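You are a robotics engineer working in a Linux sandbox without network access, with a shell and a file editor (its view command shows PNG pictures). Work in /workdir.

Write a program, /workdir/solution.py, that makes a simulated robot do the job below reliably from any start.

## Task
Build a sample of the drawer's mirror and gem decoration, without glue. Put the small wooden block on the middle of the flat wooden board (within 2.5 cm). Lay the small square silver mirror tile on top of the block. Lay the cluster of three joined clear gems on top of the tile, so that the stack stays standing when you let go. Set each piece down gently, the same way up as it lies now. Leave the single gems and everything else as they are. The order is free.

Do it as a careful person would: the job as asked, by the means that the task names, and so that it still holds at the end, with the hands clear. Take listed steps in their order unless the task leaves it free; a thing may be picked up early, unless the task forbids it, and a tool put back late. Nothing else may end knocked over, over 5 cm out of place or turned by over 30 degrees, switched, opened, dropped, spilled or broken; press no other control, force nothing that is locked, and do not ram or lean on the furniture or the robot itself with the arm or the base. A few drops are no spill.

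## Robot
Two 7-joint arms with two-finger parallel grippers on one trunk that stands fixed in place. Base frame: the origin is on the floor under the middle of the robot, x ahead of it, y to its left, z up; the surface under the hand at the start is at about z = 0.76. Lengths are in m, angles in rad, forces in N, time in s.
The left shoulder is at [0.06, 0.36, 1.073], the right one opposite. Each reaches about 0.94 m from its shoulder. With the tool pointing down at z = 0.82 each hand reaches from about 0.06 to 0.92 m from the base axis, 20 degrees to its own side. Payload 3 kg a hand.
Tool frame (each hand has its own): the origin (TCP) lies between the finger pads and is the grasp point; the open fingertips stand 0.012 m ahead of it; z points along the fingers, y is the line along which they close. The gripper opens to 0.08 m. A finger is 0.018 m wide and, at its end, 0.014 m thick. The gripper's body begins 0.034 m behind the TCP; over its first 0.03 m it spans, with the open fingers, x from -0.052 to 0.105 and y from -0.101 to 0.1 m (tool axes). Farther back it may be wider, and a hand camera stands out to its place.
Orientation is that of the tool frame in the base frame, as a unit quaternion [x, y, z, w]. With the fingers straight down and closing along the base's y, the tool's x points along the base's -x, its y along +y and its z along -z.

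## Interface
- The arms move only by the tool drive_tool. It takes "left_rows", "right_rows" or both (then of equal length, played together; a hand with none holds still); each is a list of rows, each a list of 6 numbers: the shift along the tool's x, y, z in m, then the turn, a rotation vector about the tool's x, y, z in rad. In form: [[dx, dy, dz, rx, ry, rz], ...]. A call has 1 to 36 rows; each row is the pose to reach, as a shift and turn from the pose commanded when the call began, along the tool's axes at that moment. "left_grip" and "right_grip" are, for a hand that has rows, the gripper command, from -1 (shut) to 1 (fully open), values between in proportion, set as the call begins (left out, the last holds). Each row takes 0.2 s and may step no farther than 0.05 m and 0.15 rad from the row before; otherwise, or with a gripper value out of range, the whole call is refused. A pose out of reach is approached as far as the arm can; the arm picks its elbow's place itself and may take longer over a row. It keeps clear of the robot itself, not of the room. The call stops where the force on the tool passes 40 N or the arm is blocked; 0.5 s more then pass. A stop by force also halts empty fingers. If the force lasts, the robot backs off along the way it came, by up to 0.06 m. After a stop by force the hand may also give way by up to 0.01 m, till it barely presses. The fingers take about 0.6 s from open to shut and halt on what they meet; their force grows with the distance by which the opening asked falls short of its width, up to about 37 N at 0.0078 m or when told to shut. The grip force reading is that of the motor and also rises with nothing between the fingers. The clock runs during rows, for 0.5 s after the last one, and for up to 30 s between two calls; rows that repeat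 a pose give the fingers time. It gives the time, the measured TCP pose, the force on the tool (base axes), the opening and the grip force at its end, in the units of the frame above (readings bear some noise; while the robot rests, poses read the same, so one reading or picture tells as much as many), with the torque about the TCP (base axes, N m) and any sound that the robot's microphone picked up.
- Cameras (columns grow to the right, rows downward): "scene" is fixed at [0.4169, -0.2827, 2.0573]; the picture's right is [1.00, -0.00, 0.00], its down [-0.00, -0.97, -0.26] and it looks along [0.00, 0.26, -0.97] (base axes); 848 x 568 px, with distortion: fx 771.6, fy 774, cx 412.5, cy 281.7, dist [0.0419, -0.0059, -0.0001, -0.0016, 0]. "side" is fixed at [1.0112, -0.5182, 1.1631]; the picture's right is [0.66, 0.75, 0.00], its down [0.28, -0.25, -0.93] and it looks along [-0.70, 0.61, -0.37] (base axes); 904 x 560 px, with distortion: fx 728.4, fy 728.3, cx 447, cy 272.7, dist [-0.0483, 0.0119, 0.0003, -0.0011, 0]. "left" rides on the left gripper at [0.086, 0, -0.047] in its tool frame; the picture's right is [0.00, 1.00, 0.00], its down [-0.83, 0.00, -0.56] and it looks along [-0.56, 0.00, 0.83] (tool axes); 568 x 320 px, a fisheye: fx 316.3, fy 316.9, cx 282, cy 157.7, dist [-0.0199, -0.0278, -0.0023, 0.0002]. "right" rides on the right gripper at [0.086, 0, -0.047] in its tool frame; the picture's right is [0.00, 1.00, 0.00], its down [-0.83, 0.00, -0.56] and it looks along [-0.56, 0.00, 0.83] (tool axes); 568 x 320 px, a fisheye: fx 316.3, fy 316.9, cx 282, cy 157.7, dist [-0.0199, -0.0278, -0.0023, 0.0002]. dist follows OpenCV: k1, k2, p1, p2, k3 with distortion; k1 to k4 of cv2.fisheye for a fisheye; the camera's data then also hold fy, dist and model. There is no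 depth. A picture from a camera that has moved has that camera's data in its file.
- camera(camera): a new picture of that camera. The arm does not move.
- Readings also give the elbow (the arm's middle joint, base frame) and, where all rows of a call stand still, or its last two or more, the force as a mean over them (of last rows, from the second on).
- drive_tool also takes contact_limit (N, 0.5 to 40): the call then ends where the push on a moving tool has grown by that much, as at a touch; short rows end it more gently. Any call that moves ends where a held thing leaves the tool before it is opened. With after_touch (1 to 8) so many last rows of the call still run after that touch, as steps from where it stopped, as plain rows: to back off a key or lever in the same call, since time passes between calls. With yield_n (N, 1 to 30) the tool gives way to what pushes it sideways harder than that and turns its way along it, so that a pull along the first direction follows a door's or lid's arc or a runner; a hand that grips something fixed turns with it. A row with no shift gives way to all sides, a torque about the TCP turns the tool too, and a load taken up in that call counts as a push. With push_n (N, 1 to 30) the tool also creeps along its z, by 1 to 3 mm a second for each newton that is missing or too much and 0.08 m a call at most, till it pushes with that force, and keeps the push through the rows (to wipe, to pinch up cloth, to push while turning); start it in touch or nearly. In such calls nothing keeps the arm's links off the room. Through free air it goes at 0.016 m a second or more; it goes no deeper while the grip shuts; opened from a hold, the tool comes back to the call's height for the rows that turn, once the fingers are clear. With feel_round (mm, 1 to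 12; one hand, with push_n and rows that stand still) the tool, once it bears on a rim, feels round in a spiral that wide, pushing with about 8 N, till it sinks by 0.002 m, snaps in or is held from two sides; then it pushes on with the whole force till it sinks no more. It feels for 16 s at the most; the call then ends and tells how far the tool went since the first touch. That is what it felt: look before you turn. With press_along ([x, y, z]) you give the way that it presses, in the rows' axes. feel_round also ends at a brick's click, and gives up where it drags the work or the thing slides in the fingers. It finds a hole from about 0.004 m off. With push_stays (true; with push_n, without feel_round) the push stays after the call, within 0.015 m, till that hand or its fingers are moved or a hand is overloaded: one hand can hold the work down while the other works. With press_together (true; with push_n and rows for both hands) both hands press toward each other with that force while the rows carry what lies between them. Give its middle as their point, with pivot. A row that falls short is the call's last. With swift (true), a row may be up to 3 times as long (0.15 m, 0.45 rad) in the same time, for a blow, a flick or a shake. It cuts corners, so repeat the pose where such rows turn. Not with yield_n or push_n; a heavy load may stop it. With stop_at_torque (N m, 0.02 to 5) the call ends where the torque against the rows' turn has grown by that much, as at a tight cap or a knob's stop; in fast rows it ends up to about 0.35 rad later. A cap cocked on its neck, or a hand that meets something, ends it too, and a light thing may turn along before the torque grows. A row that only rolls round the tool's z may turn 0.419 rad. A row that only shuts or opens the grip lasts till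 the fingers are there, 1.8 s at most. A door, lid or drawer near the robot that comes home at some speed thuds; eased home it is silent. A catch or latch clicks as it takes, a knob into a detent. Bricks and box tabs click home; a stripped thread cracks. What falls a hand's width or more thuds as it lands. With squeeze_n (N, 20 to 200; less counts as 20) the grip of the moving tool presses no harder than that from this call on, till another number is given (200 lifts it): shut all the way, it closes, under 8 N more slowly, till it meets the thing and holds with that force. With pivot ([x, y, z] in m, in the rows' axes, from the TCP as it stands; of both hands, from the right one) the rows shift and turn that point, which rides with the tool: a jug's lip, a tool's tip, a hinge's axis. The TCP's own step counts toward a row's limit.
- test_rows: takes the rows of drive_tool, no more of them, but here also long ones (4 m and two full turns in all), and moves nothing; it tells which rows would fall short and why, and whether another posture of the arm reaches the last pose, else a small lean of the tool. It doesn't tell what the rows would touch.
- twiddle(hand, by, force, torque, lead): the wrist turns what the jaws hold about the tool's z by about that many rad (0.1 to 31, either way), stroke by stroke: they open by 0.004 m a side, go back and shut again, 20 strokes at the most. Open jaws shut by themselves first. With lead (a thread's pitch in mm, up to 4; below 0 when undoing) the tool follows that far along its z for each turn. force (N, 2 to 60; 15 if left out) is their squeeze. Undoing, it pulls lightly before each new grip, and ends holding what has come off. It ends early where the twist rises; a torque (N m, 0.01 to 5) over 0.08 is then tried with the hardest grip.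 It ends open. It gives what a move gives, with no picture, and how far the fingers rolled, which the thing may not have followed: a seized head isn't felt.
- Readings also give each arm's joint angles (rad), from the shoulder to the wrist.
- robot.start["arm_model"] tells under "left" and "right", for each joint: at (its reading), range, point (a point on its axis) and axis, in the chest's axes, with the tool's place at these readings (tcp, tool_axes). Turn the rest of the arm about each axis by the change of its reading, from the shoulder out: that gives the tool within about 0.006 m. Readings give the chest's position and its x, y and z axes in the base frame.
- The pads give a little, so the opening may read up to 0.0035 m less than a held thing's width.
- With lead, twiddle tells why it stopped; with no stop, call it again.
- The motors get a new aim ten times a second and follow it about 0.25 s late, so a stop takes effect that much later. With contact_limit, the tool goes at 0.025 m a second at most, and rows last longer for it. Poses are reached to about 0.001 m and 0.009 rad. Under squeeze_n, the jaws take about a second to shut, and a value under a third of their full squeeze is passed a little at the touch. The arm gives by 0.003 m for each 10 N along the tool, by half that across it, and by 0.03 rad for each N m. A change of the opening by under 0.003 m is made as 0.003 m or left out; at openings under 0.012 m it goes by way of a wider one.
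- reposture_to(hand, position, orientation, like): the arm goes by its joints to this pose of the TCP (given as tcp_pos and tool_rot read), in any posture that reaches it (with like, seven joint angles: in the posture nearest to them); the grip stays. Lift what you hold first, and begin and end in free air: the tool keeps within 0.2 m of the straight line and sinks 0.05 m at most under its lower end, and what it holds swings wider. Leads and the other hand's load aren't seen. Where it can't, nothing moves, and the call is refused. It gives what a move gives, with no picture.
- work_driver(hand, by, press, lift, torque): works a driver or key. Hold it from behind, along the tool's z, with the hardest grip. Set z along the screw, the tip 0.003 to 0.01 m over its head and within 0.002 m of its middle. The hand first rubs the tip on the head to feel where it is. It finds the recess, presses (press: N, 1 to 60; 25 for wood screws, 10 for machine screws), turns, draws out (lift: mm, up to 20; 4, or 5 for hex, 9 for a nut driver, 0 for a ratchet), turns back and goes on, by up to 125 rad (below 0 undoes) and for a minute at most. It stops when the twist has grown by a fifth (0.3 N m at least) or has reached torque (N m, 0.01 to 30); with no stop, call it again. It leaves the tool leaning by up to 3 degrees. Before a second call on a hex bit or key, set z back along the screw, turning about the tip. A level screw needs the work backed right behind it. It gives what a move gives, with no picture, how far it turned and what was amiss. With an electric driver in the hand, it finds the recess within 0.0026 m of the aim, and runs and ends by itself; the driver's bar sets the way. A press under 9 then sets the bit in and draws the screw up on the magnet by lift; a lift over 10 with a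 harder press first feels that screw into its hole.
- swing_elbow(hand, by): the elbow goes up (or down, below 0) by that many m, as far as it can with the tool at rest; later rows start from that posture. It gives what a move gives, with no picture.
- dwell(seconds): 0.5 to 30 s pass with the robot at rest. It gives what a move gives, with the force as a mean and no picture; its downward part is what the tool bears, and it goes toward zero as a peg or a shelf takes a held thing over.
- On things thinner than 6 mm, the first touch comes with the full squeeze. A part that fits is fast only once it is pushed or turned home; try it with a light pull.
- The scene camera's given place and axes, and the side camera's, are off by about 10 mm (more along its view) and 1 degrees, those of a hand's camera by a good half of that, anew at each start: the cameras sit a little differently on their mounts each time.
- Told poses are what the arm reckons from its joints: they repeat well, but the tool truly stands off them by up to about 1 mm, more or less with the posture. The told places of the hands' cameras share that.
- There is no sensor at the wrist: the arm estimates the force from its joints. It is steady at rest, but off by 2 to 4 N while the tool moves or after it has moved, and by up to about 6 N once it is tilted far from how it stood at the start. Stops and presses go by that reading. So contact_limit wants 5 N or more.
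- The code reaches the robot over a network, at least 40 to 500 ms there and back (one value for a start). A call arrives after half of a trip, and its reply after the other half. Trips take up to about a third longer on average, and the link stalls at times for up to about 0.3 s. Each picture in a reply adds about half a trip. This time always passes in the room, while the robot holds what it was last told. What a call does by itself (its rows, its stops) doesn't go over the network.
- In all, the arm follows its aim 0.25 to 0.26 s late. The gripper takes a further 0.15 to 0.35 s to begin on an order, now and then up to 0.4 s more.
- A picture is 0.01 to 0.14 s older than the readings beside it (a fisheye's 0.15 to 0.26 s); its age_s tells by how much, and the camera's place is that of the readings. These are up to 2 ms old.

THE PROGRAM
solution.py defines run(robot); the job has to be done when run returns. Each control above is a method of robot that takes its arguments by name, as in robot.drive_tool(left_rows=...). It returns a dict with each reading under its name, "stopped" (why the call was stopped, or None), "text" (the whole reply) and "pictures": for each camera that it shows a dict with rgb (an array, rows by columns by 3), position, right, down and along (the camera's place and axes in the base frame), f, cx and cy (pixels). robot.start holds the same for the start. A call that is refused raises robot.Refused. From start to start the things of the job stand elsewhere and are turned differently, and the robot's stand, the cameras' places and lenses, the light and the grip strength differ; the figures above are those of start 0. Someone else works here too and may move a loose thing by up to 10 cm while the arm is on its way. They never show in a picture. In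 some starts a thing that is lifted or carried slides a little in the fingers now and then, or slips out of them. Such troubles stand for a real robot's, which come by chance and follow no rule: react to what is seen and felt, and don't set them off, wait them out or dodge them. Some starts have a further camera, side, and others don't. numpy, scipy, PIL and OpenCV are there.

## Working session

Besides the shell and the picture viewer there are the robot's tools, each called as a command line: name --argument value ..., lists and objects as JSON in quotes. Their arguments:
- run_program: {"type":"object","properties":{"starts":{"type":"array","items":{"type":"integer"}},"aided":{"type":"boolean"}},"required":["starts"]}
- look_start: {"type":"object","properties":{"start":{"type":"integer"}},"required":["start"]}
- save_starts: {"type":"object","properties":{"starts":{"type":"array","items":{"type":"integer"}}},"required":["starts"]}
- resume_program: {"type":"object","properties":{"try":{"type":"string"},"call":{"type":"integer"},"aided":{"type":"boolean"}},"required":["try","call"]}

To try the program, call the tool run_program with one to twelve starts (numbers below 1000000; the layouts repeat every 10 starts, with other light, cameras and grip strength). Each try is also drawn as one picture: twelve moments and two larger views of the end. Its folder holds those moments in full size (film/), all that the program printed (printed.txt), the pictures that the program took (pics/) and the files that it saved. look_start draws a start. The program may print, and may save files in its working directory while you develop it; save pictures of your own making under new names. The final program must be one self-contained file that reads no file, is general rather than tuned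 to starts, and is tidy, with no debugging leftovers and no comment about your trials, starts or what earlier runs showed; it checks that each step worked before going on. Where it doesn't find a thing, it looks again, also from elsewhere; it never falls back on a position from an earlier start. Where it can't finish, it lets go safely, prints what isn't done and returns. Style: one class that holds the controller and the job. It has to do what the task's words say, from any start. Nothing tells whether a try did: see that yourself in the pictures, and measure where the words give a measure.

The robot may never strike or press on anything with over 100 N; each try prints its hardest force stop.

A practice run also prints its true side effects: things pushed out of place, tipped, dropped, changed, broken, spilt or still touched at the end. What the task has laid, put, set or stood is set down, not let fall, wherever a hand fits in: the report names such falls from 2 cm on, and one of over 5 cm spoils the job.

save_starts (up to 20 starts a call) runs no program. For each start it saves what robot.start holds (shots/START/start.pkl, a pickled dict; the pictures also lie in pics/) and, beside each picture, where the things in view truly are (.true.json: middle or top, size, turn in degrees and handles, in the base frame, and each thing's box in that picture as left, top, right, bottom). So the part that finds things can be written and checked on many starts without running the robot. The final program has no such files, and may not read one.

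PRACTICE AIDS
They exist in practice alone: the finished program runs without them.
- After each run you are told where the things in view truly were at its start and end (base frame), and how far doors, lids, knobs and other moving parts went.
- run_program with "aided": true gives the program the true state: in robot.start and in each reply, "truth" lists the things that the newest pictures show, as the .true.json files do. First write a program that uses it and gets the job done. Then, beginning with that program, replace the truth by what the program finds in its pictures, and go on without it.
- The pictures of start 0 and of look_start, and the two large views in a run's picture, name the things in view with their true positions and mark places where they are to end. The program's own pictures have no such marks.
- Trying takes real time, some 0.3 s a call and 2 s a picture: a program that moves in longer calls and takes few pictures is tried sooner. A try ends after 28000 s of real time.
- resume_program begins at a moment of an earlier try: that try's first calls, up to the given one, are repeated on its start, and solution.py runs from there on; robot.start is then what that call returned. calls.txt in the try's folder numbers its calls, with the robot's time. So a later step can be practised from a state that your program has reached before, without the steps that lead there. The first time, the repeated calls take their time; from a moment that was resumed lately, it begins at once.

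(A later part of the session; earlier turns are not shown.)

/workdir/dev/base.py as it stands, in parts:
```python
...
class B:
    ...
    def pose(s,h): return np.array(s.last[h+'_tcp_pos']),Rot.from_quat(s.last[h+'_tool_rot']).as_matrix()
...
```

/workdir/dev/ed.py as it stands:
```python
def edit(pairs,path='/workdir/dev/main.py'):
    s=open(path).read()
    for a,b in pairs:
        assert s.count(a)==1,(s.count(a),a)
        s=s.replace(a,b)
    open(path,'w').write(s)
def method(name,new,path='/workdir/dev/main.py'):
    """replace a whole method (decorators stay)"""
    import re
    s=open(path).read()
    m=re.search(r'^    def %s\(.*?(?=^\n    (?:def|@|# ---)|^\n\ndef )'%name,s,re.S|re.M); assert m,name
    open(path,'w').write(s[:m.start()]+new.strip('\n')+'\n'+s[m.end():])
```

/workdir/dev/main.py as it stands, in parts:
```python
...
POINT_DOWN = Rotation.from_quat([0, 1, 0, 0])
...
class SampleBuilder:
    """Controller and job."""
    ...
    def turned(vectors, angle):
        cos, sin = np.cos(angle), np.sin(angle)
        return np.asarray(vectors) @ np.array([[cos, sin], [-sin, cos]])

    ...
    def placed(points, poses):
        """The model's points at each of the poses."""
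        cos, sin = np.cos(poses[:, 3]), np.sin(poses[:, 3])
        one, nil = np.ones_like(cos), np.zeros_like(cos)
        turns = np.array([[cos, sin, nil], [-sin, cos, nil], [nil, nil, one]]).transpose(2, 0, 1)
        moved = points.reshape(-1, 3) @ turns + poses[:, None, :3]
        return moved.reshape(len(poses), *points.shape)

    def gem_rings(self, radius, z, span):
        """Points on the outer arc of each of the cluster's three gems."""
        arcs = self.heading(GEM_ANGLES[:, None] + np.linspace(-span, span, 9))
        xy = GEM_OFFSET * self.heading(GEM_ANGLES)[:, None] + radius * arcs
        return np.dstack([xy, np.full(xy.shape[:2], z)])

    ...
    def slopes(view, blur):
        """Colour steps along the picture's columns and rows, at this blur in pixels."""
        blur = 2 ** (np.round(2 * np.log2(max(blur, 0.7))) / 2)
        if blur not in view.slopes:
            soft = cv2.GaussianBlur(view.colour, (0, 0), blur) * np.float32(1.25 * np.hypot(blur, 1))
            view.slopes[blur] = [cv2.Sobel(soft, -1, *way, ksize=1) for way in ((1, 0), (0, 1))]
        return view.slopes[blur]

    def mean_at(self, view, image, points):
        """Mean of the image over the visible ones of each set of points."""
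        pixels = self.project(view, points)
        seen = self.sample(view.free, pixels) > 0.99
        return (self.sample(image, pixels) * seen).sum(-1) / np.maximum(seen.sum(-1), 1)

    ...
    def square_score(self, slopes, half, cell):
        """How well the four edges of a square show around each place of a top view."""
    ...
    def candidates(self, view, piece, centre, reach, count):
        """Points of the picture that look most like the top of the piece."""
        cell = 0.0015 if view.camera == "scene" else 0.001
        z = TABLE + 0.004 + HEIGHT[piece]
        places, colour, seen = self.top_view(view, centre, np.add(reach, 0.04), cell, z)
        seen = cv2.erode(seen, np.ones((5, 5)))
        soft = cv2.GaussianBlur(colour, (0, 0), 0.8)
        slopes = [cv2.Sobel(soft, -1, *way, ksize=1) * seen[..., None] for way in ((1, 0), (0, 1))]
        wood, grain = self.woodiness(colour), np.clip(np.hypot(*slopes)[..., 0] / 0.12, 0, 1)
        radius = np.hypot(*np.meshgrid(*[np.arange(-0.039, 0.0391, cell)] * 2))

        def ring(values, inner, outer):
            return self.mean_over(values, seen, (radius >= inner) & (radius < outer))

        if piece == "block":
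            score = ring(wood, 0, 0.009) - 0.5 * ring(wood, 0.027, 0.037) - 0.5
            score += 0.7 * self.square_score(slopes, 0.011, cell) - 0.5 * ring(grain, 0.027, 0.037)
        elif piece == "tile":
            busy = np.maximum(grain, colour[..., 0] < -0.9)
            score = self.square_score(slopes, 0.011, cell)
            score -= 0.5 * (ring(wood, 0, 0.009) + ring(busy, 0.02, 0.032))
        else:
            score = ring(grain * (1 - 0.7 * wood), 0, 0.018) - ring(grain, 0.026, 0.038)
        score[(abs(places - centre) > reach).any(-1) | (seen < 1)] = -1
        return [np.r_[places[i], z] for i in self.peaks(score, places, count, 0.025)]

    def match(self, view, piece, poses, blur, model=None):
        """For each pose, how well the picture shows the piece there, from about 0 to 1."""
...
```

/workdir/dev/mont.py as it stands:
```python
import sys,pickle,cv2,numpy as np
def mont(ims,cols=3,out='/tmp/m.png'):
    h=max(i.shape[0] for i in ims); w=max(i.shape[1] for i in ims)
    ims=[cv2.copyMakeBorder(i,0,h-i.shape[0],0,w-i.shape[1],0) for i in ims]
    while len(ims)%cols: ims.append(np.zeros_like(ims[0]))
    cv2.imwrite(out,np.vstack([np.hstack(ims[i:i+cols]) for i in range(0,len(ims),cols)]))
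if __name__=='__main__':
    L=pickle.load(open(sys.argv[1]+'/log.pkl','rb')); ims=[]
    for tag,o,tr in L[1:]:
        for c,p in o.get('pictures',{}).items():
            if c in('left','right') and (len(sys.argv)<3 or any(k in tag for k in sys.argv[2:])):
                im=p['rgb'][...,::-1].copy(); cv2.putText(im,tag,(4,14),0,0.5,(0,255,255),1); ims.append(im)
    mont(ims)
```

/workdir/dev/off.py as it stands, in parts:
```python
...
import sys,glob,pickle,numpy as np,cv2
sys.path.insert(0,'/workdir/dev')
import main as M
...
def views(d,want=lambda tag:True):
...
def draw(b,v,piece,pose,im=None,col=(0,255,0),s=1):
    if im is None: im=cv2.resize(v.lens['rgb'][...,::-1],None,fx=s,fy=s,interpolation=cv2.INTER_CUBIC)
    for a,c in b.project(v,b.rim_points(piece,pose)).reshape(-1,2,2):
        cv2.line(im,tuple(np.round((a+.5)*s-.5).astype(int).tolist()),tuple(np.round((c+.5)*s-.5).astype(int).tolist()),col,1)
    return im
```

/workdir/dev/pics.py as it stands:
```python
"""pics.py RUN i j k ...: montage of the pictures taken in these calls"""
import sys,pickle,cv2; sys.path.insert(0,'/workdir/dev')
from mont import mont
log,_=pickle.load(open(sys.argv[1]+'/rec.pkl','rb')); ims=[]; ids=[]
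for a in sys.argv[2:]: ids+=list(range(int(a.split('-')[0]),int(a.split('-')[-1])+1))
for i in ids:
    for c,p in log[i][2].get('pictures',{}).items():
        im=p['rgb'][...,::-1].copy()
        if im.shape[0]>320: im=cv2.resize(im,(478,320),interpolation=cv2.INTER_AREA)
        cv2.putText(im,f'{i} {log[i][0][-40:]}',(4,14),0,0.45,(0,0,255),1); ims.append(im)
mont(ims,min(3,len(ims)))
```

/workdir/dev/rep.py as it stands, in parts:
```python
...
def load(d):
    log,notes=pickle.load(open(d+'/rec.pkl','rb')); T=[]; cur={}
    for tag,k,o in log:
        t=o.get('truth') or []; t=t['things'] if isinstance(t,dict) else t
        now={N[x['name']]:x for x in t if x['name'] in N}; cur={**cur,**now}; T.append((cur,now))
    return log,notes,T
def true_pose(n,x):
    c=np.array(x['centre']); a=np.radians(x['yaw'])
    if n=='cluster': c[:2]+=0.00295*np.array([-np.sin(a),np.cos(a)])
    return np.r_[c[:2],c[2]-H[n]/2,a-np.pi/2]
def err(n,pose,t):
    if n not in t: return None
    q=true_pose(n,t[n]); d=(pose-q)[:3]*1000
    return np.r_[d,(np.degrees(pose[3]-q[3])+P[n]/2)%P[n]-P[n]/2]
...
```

```bash
cd /workdir; python - <<'E'
import sys; sys.path.insert(0,'dev')
from ed import *
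edit([('''            score = self.square_score(slopes, 0.011, cell)
            score -= 0.5 * (ring(wood, 0, 0.009) + ring(busy, 0.02, 0.032))
''','''            warm, blue = (np.interp(colour[..., 1], span, ends).astype(np.float32)
                          for span, ends in (((0.25, 0.4), (0, 1)), ((-0.3, -0.1), (1, 0))))
            score = self.square_score(slopes, 0.011, cell) - 0.3 * ring(grain, 0, 0.007)
            score -= 0.8 * ring(busy, 0.02, 0.032) + 0.5 * (ring(warm, 0, 0.009) + ring(blue, 0, 0.032))
''')])
E
python dev/rep.py runs/011_start8 -t 20 240 | cut -c1-200 | grep -v "^[0-9]* [a-z_/]* |board" | grep -v "close_in" | grep -v "find f.*far)$" | tail -60
```

```text
63 carry_block/move_piece/move |block ([0.353, 0.167, 0.787], -173.0, 0)
64 carry_block/move_piece/move |block ([0.408, -0.031, 0.787], -180.0, 1)
65 carry_block h:b 0.00(0.9 -0.3 0 0°)
66 carry_block/move_piece/move |block ([0.419, -0.072, 0.788], -180.0, 0)
67 carry_block h:b 0.00(1.2 -0.3 0 0°)
68 carry_block/move_piece/move |block ([0.444, -0.162, 0.788], 180.0, 0)
69 carry_block h:b 0.00(1.5 -0.3 -0 -0°) |block ([0.443, -0.162, 0.788], 180.0, 0)
70 set_down/feel_down l t127.3 [0.4439, -0.1625, 0.794] w0.0214 g19.2 F1.5 STOP the force on the tool changed by |block ([0.443, -0.162, 0.781], 180.0, 0)
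71 set_down/withdraw/set_opening |block ([0.443, -0.162, 0.781], -180.0, 0)
73 see_on_stack/confirm f:b 0.68(0.2 -1.8 0 -1°)
76 see_on_stack/confirm f:b 0.70(-0.2 -2.4 0 1°)
96 find/find_board/calibrate cal right True err [0.2 1.8]
121 pick f:t 0.60(1.0 1.2 0 -1°)
125 pick/feel_down r t227.5 [0.3787, -0.3134, 0.7724] w0.034 g0.0 F1.4 STOP the force on the tool changed by
126 pick/set_opening |tile ([0.38, -0.314, 0.761], 59.0, 0)
127 carry_to_stack/move_piece/move |tile ([0.38, -0.315, 0.777], 59.0, 0)
128 carry_to_stack/move_piece/move |tile ([0.486, -0.221, 0.777], 91.0, 1)
129 carry_to_stack h:t 0.00(-0.5 1.1 0 0°) f:b 0.61(0.9 2.0 0 0°) |tile ([0.486, -0.222, 0.777], 90.0, 1)
130 carry_to_stack/move_piece/move |tile ([0.485, -0.221, 0.798], 91.0, 0)
131 carry_to_stack/move_piece/move |tile ([0.444, -0.16, 0.799], 91.0, 0)
132 set_down/feel_down r t239.1 [0.4425, -0.1599, 0.8058] w0.0235 g19.2 F2.1 STOP the force on the tool changed by |tile ([0.444, -0.16, 0.795], 90.0, 0)
133 set_down/withdraw/set_opening |block ([0.443, -0.164, 0.781], 178.0, 0) |tile ([0.444, -0.164, 0.794], 90.0, 0)
137 see_on_stack/confirm f:t 0.90(1.8 2.6 0 -1°)
139 see_on_stack/confirm f:t 0.85(0.7 2.2 0 0°)
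153 pick f:c 0.65(1.3 -0.8 0 -1°)
157 pick/feel_down l t279.2 [0.4578, 0.2655, 0.772] w0.0479 g0.0 F2.3 STOP the force on the tool changed by
158 pick/set_opening |cluster ([0.457, 0.261, 0.764], -35.0, 1)
159 carry_to_stack/move_piece/move |cluster ([0.457, 0.261, 0.78], -34.0, 1)
160 carry_to_stack/move_piece/move |cluster ([0.478, -0.102, 0.781], -56.0, 2)
161 carry_to_stack h:c 0.00(-4.2 -0.8 -1 -4°) f:t 0.62(-0.5 -0.6 0 -19°) |cluster ([0.478, -0.102, 0.782], -56.0, 2)
162 carry_to_stack/set_aside/move_piece/move |cluster ([0.478, -0.102, 0.78], -55.0, 1)
163 carry_to_stack/set_aside/move_piece/move |cluster ([0.406, -0.109, 0.779], -55.0, 1)
164 carry_to_stack/set_aside/set_down/feel_down l t293.9 [0.4123, -0.1046, 0.781] w0.0357 g17.7 F4.0 STOP the force on the tool changed by |cluster ([0.406, -0.109, 0.773], -55.0, 1)
165 carry_to_stack/set_aside/set_down/withdraw/set_opening |cluster ([0.406, -0.109, 0.772], -56.0, 0)
175 take_stock/see_on_stack/confirm f:t 0.80(1.3 -1.3 0 -1°)
177 take_stock/see_on_stack/confirm f:t 0.87(0.9 -1.3 0 -1°)
190 pick f:c 0.70(0.8 -1.2 0 -1°)
194 pick/feel_down l t340.6 [0.4088, -0.1068, 0.7813] w0.0476 g0.0 F3.0 STOP the force on the tool changed by
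195 pick/set_opening |block ([0.443, -0.165, 0.781], 178.0, 0) |board ([0.445, -0.161, 0.764], 129.0, 0) |cluster ([0.407, -0.111, 0.772], -56.0, 0)
196 carry_to_stack/move_piece/move |cluster ([0.407, -0.111, 0.779], -56.0, 0)
197 carry_to_stack/move_piece/move |cluster ([0.481, -0.107, 0.779], -59.0, 1)
198 carry_to_stack h:c 0.00(-6.3 -1.1 0 -1°) f:t 0.65(-0.6 -1.7 0 -3°)
199 carry_to_stack/move_piece/move |cluster ([0.481, -0.106, 0.803], -59.0, 0)
200 carry_to_stack/move_piece/move |cluster ([0.446, -0.167, 0.803], -59.0, 1)
201 set_down/feel_down l t351.3 [0.4483, -0.1635, 0.8074] w0.036 g19.1 F1.8 STOP the force on the tool changed by |tile ([0.444, -0.164, 0.794], 89.0, 0) |cluster ([0.446, -0.167, 0.798], -59.0, 0)
202 set_down/withdraw/set_opening |tile ([0.444, -0.164, 0.794], 89.0, 1) |cluster ([0.446, -0.167, 0.798], -59.0, 1)
207 see_on_stack/confirm f:c 0.65(0.3 -1.9 0 -0°)
209 see_on_stack/confirm f:c 0.76(0.4 -1.7 0 -1°)
212 see_on_stack/confirm f:c 0.68(0.2 -2.5 0 -0°)
214 see_on_stack/confirm f:c 0.75(0.6 -2.1 0 -2°)
217 pick f:c 0.62(0.8 -1.9 0 -0°)
221 pick/set_opening |tile ([0.444, -0.164, 0.794], 89.0, 0)
222 carry_to_stack/move_piece/move |tile ([0.444, -0.164, 0.794], 89.0, 2) |cluster ([0.446, -0.167, 0.803], -59.0, 1)
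223 carry_to_stack/move_piece/move |tile ([0.444, -0.164, 0.794], 89.0, 0) |cluster ([0.478, -0.226, 0.803], -60.0, 1)
224 carry_to_stack h:c 0.00(1.0 -0.0 -0 0°) f:t 0.68(1.5 -1.8 0 0°) |cluster ([0.478, -0.227, 0.803], -60.0, 1)
225 carry_to_stack/move_piece/move |cluster ([0.441, -0.168, 0.803], -60.0, 0)
226 set_down/feel_down l t390.0 [0.4447, -0.1645, 0.807] w0.036 g18.4 F1.9 STOP the force on the tool changed by |tile ([0.444, -0.164, 0.794], 90.0, 0) |cluster ([0.441, -0.168, 0.798], -60.0, 0)
227 set_down/withdraw/set_opening |tile ([0.444, -0.164, 0.794], 90.0, 1) |cluster ([0.441, -0.168, 0.798], -60.0, 1)
232 see_on_stack/confirm f:c 0.67(0.5 -1.8 0 0°)
234 see_on_stack/confirm f:c 0.75(0.4 -1.3 0 -1°)
```

```bash
cd /workdir; cat > dev/t16.py <<'E'
"""what moved while letting go / gripping"""
import sys; sys.path.insert(0,'/workdir/dev')
from off import *
for d in sorted(sum([glob.glob(p) for p in sys.argv[1:]],[])):
    log,notes,T=load(d)
    for i,(tag,k,o) in enumerate(log):
        if 'set_down/withdraw/set_opening' in tag and 'aside' not in tag:
            h='left' if 'left_rows' in k else 'right'; s=''
            for n in M.PIECES:
                a,c=T[i-1][0][n],T[i+1][0][n]
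                if c['centre'][2]>0.778 and abs(c['centre'][0]-o[h+'_tcp_pos'][0])<0.02: s+=f" {n[0]} off{((true_pose(n,a)[:2]-true_pose('block',T[i-1][0]['block'])[:2])*1000).round()} d{((np.array(c['centre'])-a['centre'])*1000).round()} tilt{a['tilt']}"
            p=log[i-1][2]
            print(d[5:],i,h[0],'z',p[h+'_tcp_pos'][2],'F',p[h+'_ft_force'][2],'dtcp',((np.array(o[h+'_tcp_pos'])-p[h+'_tcp_pos'])*1000).round(1),s)
E
python dev/t16.py 'runs/008*' 'runs/011*'; cat > dev/t17.py <<'E'
import sys; sys.path.insert(0,'/workdir/dev')
from off import *
ims=[]
for d in sorted(sum([glob.glob(p) for p in sys.argv[1:]],[])):
    log,notes,T=load(d); held={n[0]:n[5] for n in notes if n[1]=='held' and n[3]=='cluster'}
    for i,tag,b,v,t,now in views(d,lambda t:'carry_to' in t):
        if i not in held: continue
        im=draw(b,v,'cluster',held[i],s=2); draw(b,v,'cluster',true_pose('cluster',t['cluster']),im,(0,0,255),2); im=im[400:,368:768].copy()
        cv2.putText(im,f"{d[5:]} {i} {err('cluster',held[i],t).round(1)}",(2,12),0,0.45,(0,0,255),1); ims.append(im)
mont(ims,4)
E
python dev/t17.py 'runs/008*' 'runs/011*'
```

```text
008_start2 42 l z 0.7933 F 1.8 dtcp [0. 0. 0.]  b off[0. 0.] d[0. 0. 0.] tilt0
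008_start2 84 r z 0.8049 F 1.4 dtcp [-0.4 -0.1 -0.2]  b off[0. 0.] d[0. 0. 0.] tilt0 t off[-1. -1.] d[-1.  0. -1.] tilt1
008_start2 114 l z 0.8079 F -0.1 dtcp [-0.2  0.3 -0.1]  b off[0. 0.] d[0. 0. 0.] tilt1 t off[-1. -1.] d[-1.  0.  0.] tilt1 c off[ 0. -2.] d[0. 0. 0.] tilt1
008_start4 42 l z 0.7927 F 2.7 dtcp [0. 0. 0.]  b off[0. 0.] d[0. 0. 0.] tilt0
008_start4 100 r z 0.7931 F 2.6 dtcp [ 0.  -0.1  0. ]  b off[0. 0.] d[0. 0. 0.] tilt0
008_start4 227 r z 0.8057 F 2.6 dtcp [-0.3 -0.1 -0.2]  b off[0. 0.] d[ 0. -1.  0.] tilt1 t off[0. 0.] d[ 0. -1. -1.] tilt1
008_start4 257 l z 0.8066 F 1.2 dtcp [0. 0. 0.]  b off[0. 0.] d[0. 0. 0.] tilt0 t off[0. 0.] d[0. 0. 0.] tilt1 c off[0. 0.] d[0. 0. 0.] tilt1
011_start0 63 l z 0.7932 F -0.2 dtcp [ 0.1  0.  -0.1]  b off[0. 0.] d[0. 0. 0.] tilt0
011_start0 139 l z 0.8057 F 1.0 dtcp [0. 0. 0.]  b off[0. 0.] d[ 1. -1.  0.] tilt0 t off[1. 2.] d[ 0. -4. -1.] tilt0
011_start0 170 l z 0.807 F -0.4 dtcp [0. 0. 0.]  b off[0. 0.] d[0. 0. 0.] tilt0 t off[ 0. -1.] d[0. 0. 0.] tilt0 c off[-2. -0.] d[0. 0. 0.] tilt0
011_start1 117 l z 0.7932 F 1.1 dtcp [0.  0.1 0. ]  b off[0. 0.] d[1. 0. 0.] tilt1
011_start1 278 l z 0.8058 F 1.2 dtcp [0. 0. 0.]  b off[0. 0.] d[0. 0. 0.] tilt0 t off[1. 2.] d[ 0.  0. -1.] tilt0
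011_start1 309 l z 0.8074 F 1.9 dtcp [0. 0. 0.]  b off[0. 0.] d[0. 0. 0.] tilt0 t off[2. 2.] d[-1.  0.  0.] tilt0 c off[1. 1.] d[0. 0. 0.] tilt0
011_start3 63 l z 0.7924 F 2.2 dtcp [ 0.1  0.  -0.1]  b off[0. 0.] d[0. 0. 0.] tilt0
011_start3 145 r z 0.8056 F 0.0 dtcp [0.  0.1 0. ]  b off[0. 0.] d[0. 0. 0.] tilt0 t off[3. 2.] d[0. 0. 0.] tilt0
011_start3 176 r z 0.8063 F 0.4 dtcp [0. 0. 0.]  b off[0. 0.] d[0. 0. 0.] tilt1 t off[3. 2.] d[ 0.  0. -1.] tilt1 c off[5. 2.] d[0. 0. 0.] tilt1
011_start5 46 l z 0.7934 F -0.1 dtcp [-0.1 -0.1 -0.1]  b off[0. 0.] d[0. 0. 0.] tilt0
011_start5 154 l z 0.8057 F 0.2 dtcp [0. 0. 0.]  b off[0. 0.] d[0. 0. 0.] tilt0 t off[-2. -1.] d[0. 0. 0.] tilt0
011_start5 186 l z 0.8079 F -1.0 dtcp [0. 0. 0.]  b off[0. 0.] d[0. 0. 0.] tilt0 t off[-2. -1.] d[0. 0. 0.] tilt1 c off[ 0. -3.] d[0. 0. 0.] tilt1
011_start7 63 l z 0.7939 F 2.6 dtcp [-0.1 -0.1  0. ]  b off[0. 0.] d[0. 0. 0.] tilt0
011_start7 146 r z 0.8059 F 1.8 dtcp [-0.1 -0.2  0. ]  b off[0. 0.] d[-1.  0.  0.] tilt0 t off[1. 1.] d[-1. -1.  0.] tilt1
011_start7 238 r z 0.8079 F 0.7 dtcp [-0.6  0.   0.1]  b off[0. 0.] d[0. 0. 0.] tilt0 t off[0. 0.] d[-1.  0.  0.] tilt0 c off[ 3. -1.] d[-2. -1.  0.] tilt0
011_start8 71 l z 0.794 F 1.5 dtcp [0. 0. 0.]  b off[0. 0.] d[0. 0. 0.] tilt0
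011_start8 133 r z 0.8058 F 2.1 dtcp [0.  0.1 0. ]  b off[0. 0.] d[ 0. -2.  0.] tilt0 t off[1. 2.] d[ 0. -4. -1.] tilt0
011_start8 202 l z 0.8074 F 1.8 dtcp [0.  0.1 0. ]  b off[0. 0.] d[0. 0. 0.] tilt0 t off[1. 1.] d[0. 0. 0.] tilt0 c off[ 6. -0.] d[0. 0. 0.] tilt0
011_start8 227 l z 0.807 F 1.9 dtcp [ 0.  -0.1  0. ]  b off[0. 0.] d[0. 0. 0.] tilt0 t off[1. 1.] d[0. 0. 0.] tilt0 c off[ 1. -2.] d[0. 0. 0.] tilt0
```

View /tmp/m.png

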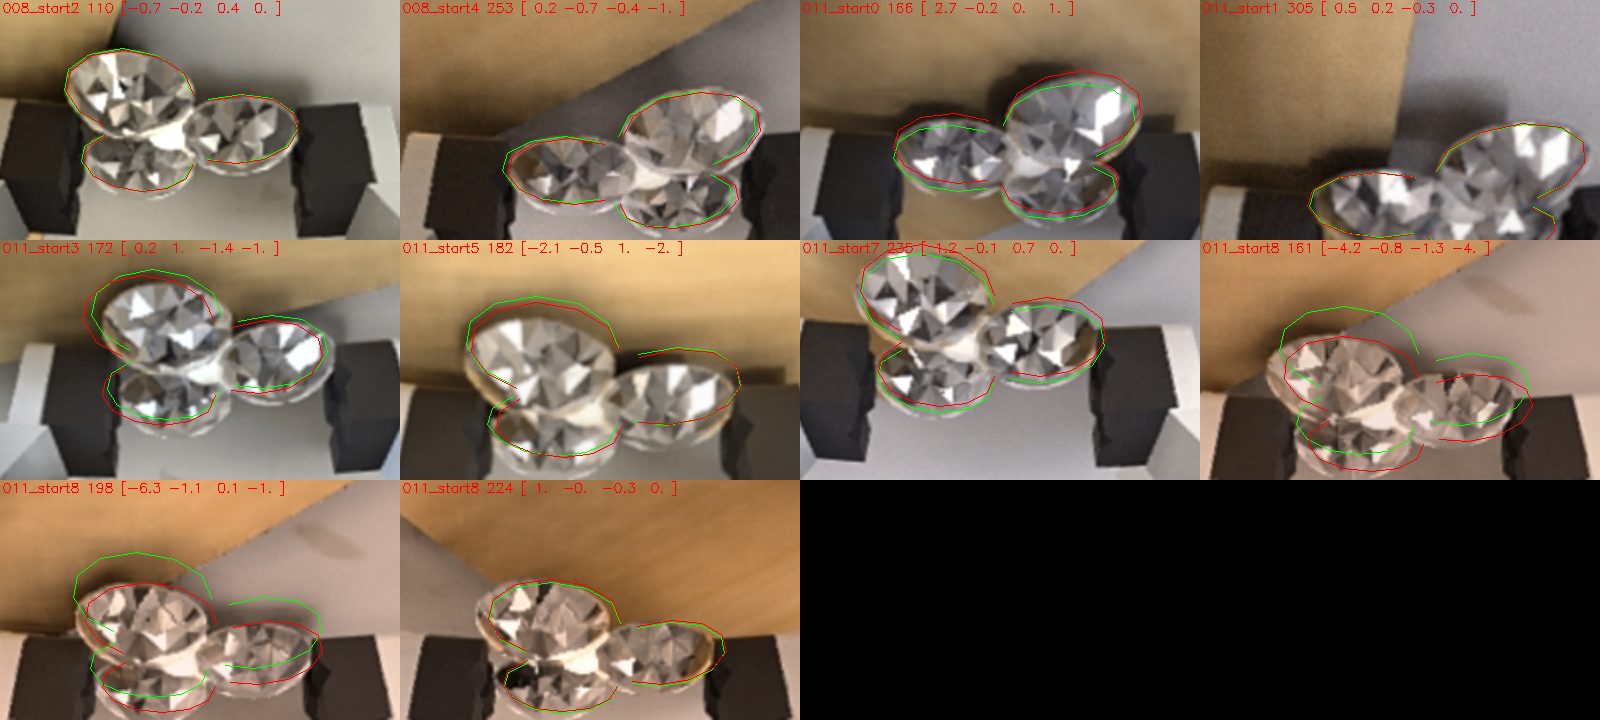

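```bash
cd /workdir; cat > dev/t18.py <<'E'
import sys; sys.path.insert(0,'/workdir/dev')
from off import *
for d in sorted(sum([glob.glob(p) for p in sys.argv[1:]],[])):
    log,notes,T=load(d); held={n[0]:n[5] for n in notes if n[1]=='held' and n[3]=='cluster'}
    for i,tag,b,v,t,now in views(d,lambda t:'carry_to' in t):
        if i not in held: continue
        q=true_pose('cluster',t['cluster']); pose=held[i].copy(); pose[0]=q[0]
        slides=np.arange(-0.012,0.0121,0.0004); P=pose+slides[:,None]*[1,0,0,0]; out=''
        s0=b.match(v,'cluster',P,0.0005); L=v.colour[...,0].copy()
        S=[s0]
        for thr in (0.2,0.1,0.05):
            sharp=np.clip(np.hypot(*b.slopes(v,0.7))[...,0]/thr,0,1) if thr>0.15 else np.clip(abs(L-cv2.GaussianBlur(L,(0,0),2))/thr,0,1)
            g=cv2.GaussianBlur(sharp,(0,0),2)
            ins=np.concatenate([b.gem_rings(r,z,2.0) for r,z in((.0092,.0015),(.008,.002),(.0065,.003))]); ar=np.concatenate([b.gem_rings(r,.002,1.7) for r in(.0115,.013,.0145)])
            S.append(b.mean_at(v,g,b.placed(ins.reshape(-1,3),P))-b.mean_at(v,g,b.placed(ar.reshape(-1,3),P)))
        print(d[5:],i,' | '.join('%5.1f %.2f/%.2f'%(1000*slides[s.argmax()],s.max(),s[abs(slides-slides[s.argmax()])>.004].max()) for s in S))
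E
python dev/t18.py 'runs/008*' 'runs/011*'
```

```text
008_start2 110  -6.0 0.42/0.39 |  -7.2 0.28/0.28 |  -1.6 0.38/0.33 |  -1.6 0.39/0.34
008_start4 253   0.4 0.56/0.32 |  -1.2 0.40/0.27 |  -2.0 0.36/0.20 |  -2.0 0.37/0.20
011_start0 166  -6.4 0.42/0.41 |  -8.0 0.24/0.22 |  -2.4 0.29/0.21 |  -3.6 0.30/0.24
011_start1 305   0.8 0.48/0.39 |  -0.8 0.37/0.29 |  -3.2 0.37/0.26 |  -3.2 0.38/0.28
011_start3 172  -0.0 0.45/0.36 |  -1.6 0.34/0.22 |  -0.8 0.40/0.27 |  -1.6 0.38/0.29
011_start5 182  -2.8 0.42/0.38 |  -4.0 0.25/0.23 |  -0.4 0.34/0.22 |  -0.4 0.35/0.27
011_start7 235   1.2 0.57/0.39 |   0.4 0.49/0.36 |   2.8 0.46/0.38 |   2.8 0.49/0.42
011_start8 161  -4.8 0.40/0.35 |  -5.6 0.27/0.25 |  -1.2 0.33/0.23 |   0.4 0.34/0.28
011_start8 198  -5.6 0.42/0.36 |  -8.0 0.29/0.21 |  -2.8 0.39/0.25 |  -2.8 0.37/0.28
011_start8 224   0.8 0.50/0.40 |  -0.8 0.47/0.32 |  -0.8 0.47/0.31 |  -0.8 0.49/0.32
```

```bash
cd /workdir; cat > dev/t19.py <<'E'
"""true offset of the held piece in the hand along each carry"""
import sys; sys.path.insert(0,'/workdir/dev')
from off import *
for d in sorted(sum([glob.glob(p) for p in sys.argv[1:]],[])):
    log,notes,T=load(d); line=''; 
    for i,(tag,k,o) in enumerate(log):
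        h='left' if 'left_rows' in k else 'right' if 'right_rows' in k else None
        if not h: continue
        if 'carry' in tag and 'withdraw' not in tag or 'feel_down' in tag and 'pick' not in tag:
            tcp=np.array(o[h+'_tcp_pos']); yaw=(M.Rotation.from_quat(o[h+'_tool_rot'])*M.POINT_DOWN.inv()).as_rotvec()[2]
            if not line: n=min(M.PIECES,key=lambda n:np.linalg.norm(np.array(T[i][0][n]['centre'])-tcp+[0,0,0.012])); line=f'{d[5:]} {i} {n[0]}'
            x=T[i][0][n]; q=true_pose(n,x); r=M.SampleBuilder.turned(q[:2]-tcp[:2],-yaw)*1000
            line+=' (%.0f %.0f %.0f%s)'%(*r,(q[2]-tcp[2])*1000+12+12*(n=='block'),' t%d'%x['tilt'] if x['tilt']>2 else '')
        elif line: print(line); line=''
E
python dev/t19.py 'runs/008*' 'runs/011*'; ls runs/005_start0 runs/004_start0; head -c 1500 runs/005_start3/printed.txt
```

```text
008_start2 34 b (-1 0 -0) (-2 0 0) (-2 0 0) (-1 -0 -0) (-1 1 -0)
008_start2 78 t (0 -1 1) (2 -1 1) (1 -1 1) (2 -0 1) (2 -1 1)
008_start2 108 c (0 -3 -0) (0 -3 -0) (0 -3 -1) (-1 -2 -0) (0 -3 -1)
008_start4 34 b (-0 -0 1) (-0 -0 1) (0 1 0) (-1 -0 1) (-1 0 0)
008_start4 96 b (-1 -0 1) (-1 0 0) (-1 0 -0)
008_start4 221 t (-1 0 -0) (-2 0 -0) (-1 0 0) (-1 0 -0) (-1 0 0)
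008_start4 251 c (1 3 0) (2 4 0) (1 3 1) (2 3 1) (2 3 0)
011_start0 55 b (-2 0 -0) (-2 0 0) (-1 0 0) (-2 -0 0) (-2 1 -0)
011_start0 133 t (-1 0 1) (-1 0 1) (-2 -0 0) (-1 0 -0) (-1 0 0)
011_start0 164 c (-0 3 0) (-0 3 -0) (-1 3 -0) (-0 3 0) (0 3 -0)
011_start1 83 b (-2 1 -1) (-2 0 -0) (-2 -0 -1) (-2 0 -1)
011_start1 110 b (-1 0 1) (-1 -0 1) (-1 -0 0) (-2 0 -0) (-2 0 -0)
011_start1 185 t (-1 -0 -0) (-24 -19 -16)
011_start1 216 t (-1 -0 -0) (-1 -0 0) (-2 -6 -32 t31)
011_start1 251 t (5 -0 5 t25)
011_start1 273 t (-1 0 0) (-1 -0 -1) (-1 0 -1) (-1 0 0)
011_start1 303 c (-2 3 -0) (-2 3 0) (-2 2 -1) (-2 2 -0) (-3 3 -0)
011_start3 55 b (-2 0 1) (-1 -0 1) (-1 0 1) (-2 0 1) (-1 0 1)
011_start3 109 t (-2 -0 -0) (-2 -0 -7)
011_start3 139 t (-2 -1 -0) (-1 -1 -0) (-2 -1 -0) (-1 -1 0) (-2 -0 -1)
011_start3 170 c (-2 -3 1) (-3 -4 0) (-3 -4 1) (-2 -4 1) (-3 -4 1)
011_start5 40 b (-2 0 0) (-3 -1 -0) (-2 -1 -0) (-2 0 -0)
011_start5 111 t (-2 0 -1) (-3 0 -0) (-3 1 -1) (-3 1 -0) (-3 1 -1)
011_start5 148 t (-3 1 0) (-3 1 -1) (-3 1 -1) (-3 1 0) (-3 1 -1)
011_start5 180 c (-3 -2 -1) (-3 -2 -1) (-2 -2 -1) (-3 -3 -1) (-3 -2 -1)
011_start7 55 b (-0 0 -1) (-1 0 -0) (-1 -0 -1) (-1 0 -1) (-0 -1 -1)
011_start7 107 t (-2 0 -0) (-2 -1 -1) (3 -19 -38)
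011_start7 140 t (-2 -1 -1) (-2 -0 -1) (-2 -1 -0) (-3 -1 -1) (-2 -0 -1)
011_start7 171 c (-3 -4 -1) (-13 23 -17)
011_start7 202 c (-4 -4 -1) (-35 -11 -7)
011_start7 233 c (-2 -4 -1) (-2 -4 -1) (-2 -4 -1) (-2 -3 -1)
011_start8 39 b (-1 -0 -0) (-12 45 -17)
011_start8 63 b (-1 0 -1) (-1 0 -0) (-1 0 -0) (-1 0 -0) (-1 0 -1)
011_start8 127 t (2 -1 -0) (2 -0 -0) (1 0 -0) (2 -0 -0) (2 -0 0)
011_start8 159 c (-0 -2 1) (-3 -2 0) (-3 -2 1) (-3 -3 0) (-4 -3 1)
011_start8 196 c (0 -3 0) (0 -2 -0) (-0 -2 -0) (0 -2 0) (0 -2 -0)
011_start8 222 c (-1 -2 0) (-1 -2 0) (-1 -2 -0) (-1 -2 -0)
runs/004_start0:
calls.txt
film
film.png
log.pkl
pics
printed.txt
solution.py

runs/005_start0:
calls.txt
film
film.png
log.pkl
pics
printed.txt
solution.py
til (18.4, 0.0236)  . . . . .
til (18.3, 0.0236)  . . . . .
til (19.1, 0.0236)  . . . . .
til (19.3, 0.0236)  . . . (0 25 -28) LOST True 0.0217 0.0 0 0.0
til (18.0, 0.0236)  . . . . .
til (18.9, 0.0236)  . . . . .
til (18.2, 0.0236)  . . . . .
til (18.0, 0.0236)  . . . . .
til (18.4, 0.0236)  . (0 23 -28) LOST True 0.022 0.1 0 1.0
gem (17.5, 0.0361)  . . . . (-4 46 -27) LOST True 0.0342 0.1 0 4.0
gem (17.4, 0.0361)  . . . . .
gem (17.4, 0.0361)  . . . . (-4 0 2)
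gem (17.8, 0.0361)  . . . . .
gem (17.6, 0.0361)  . . . . .
gem (17.8, 0.0361)  . . . . .
gem (17.8, 0.0361)  . . . . .
gem (18.5, 0.0361)  . . . . .
gem (18.2, 0.0363)  . . . . .
```

```bash
cd /workdir; python dev/rep.py runs/011_start1 -t -a 216 272 | cut -c1-210 | grep -v "travel/move l[^|]*$"; python dev/pics.py runs/011_start1 225-262
```

```text
216 carry_to_stack/move_piece/move l t393.8 [0.6073, 0.0453, 0.788] w0.0236 g17.6 F-1.1 |tile ([0.606, 0.045, 0.777], -176.0, 0)
217 carry_to_stack/move_piece/move l t395.2 [0.644, 0.078, 0.7877] w0.0236 g17.0 F-0.1 |tile ([0.643, 0.078, 0.777], -180.0, 0)
218 carry_to_stack h:t 0.00(-1.0 0.0 -0 0°) f:b 0.51(-0.2 1.5 0 0°) |tile ([0.643, 0.078, 0.777], -180.0, 1)
219 carry_to_stack/move_piece/move l t397.1 [0.6439, 0.0786, 0.8102] w0.0194 g0.2 F-1.3 STOP the held thing left the tool; th |tile ([0.642, 0.073, 0.767], 175.0, 31)
220 let_go/withdraw/set_opening l t398.1 [0.6439, 0.0785, 0.8102] w0.03 g0.1 F-1.3 |tile ([0.641, 0.07, 0.766], 174.0, 27)
221 let_go/withdraw l t400.1 [0.6438, 0.0787, 0.8457] w0.03 g0.1 F-1.1 |tile ([0.641, 0.07, 0.766], 174.0, 26)
224 take_stock/find_board/open_fully/set_opening l t404.9 [0.5751, 0.137, 0.9696] w0.0798 g0.2 F0.2
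228 take_stock/see_on_stack/confirm f:b 0.68(0.7 1.3 0 0°)
230 take_stock/see_on_stack/confirm f:b 0.67(-0.3 0.9 0 1°)
233 find f:t 0.56(2.4 1.4 -5 -2°) f:t -0.15(far) f:t 0.36(far)
235 find/close_in/confirm f:t 0.57(2.2 0.8 -5 -3°)
237 find/close_in/confirm f:t 0.55(3.1 2.7 -5 2°)
240 find/close_in/confirm f:t 0.57(2.4 2.3 -5 -0°)
243 pick f:t 0.51(5.5 1.9 -5 -31°)
244 pick/set_opening l t441.3 [0.6419, 0.0624, 0.8099] w0.0353 g0.0 F1.8
245 pick/move l t442.5 [0.642, 0.0626, 0.8099] w0.0353 g0.1 F1.8
246 pick/feel_down l t445.8 [0.6413, 0.0621, 0.775] w0.0353 g0.0 F2.0
247 pick/feel_down l t448.9 [0.6422, 0.0627, 0.7722] w0.0353 g0.0 F1.6 STOP the force on the tool changed by
248 pick/set_opening l t450.3 [0.642, 0.0625, 0.7722] w0.0239 g19.0 F1.3 |tile ([0.643, 0.067, 0.766], 168.0, 25)
249 set_aside/move_piece/move l t451.2 [0.6419, 0.0627, 0.788] w0.0239 g18.2 F-1.8 |tile ([0.643, 0.068, 0.782], 168.0, 25)
250 set_aside/move_piece/move l t452.8 [0.6674, 0.1204, 0.7882] w0.0239 g18.8 F0.7 |tile ([0.669, 0.125, 0.782], 169.0, 25)
251 set_aside/set_down/feel_down l t457.0 [0.6677, 0.121, 0.7812] w0.0239 g18.4 F1.5 STOP the force on the tool changed by |tile ([0.669, 0.126, 0.775], 169.0, 25)
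252 set_aside/set_down/withdraw/set_opening l t458.4 [0.6677, 0.1209, 0.7812] w0.0319 g0.1 F1.1 |block ([0.603, 0.137, 0.781], 180.0, 0) |board ([0.604, 0.137, 0.764], -6.0, 0) |tile ([0.668, 0.127, 0.77], 167.
253 set_aside/set_down/withdraw l t460.3 [0.6673, 0.1212, 0.8166] w0.0319 g0.1 F-1.9
256 find/open_fully/set_opening l t467.3 [0.6396, 0.1308, 0.9694] w0.0798 g0.1 F0.2
257 find f:t 0.78(0.5 0.4 0 -1°) f:t 0.41(far)
259 find/close_in/confirm f:t 0.93(0.3 0.8 0 -0°)
261 find/close_in/confirm f:t 0.91(0.3 0.2 0 1°)
264 find/close_in/confirm f:t 0.75(0.8 0.8 0 -0°)
267 pick f:t 0.73(1.5 0.4 0 -0°)
268 pick/set_opening l t488.0 [0.6687, 0.1269, 0.8093] w0.035 g0.1 F1.9
269 pick/move l t489.2 [0.6695, 0.1279, 0.8096] w0.035 g0.1 F0.7
270 pick/feel_down l t491.8 [0.6694, 0.1279, 0.7845] w0.035 g0.0 F1.3
271 pick/feel_down l t495.4 [0.6693, 0.1277, 0.7812] w0.035 g0.1 F1.5 STOP the force on the tool changed by
272 pick/set_opening l t496.8 [0.6694, 0.1278, 0.7815] w0.0236 g18.0 F0.4 |block ([0.603, 0.138, 0.781], -180.0, 0) |board ([0.604, 0.138, 0.764], -6.0, 0) |tile ([0.669, 0.128, 0.77], 167.0, 0)
```

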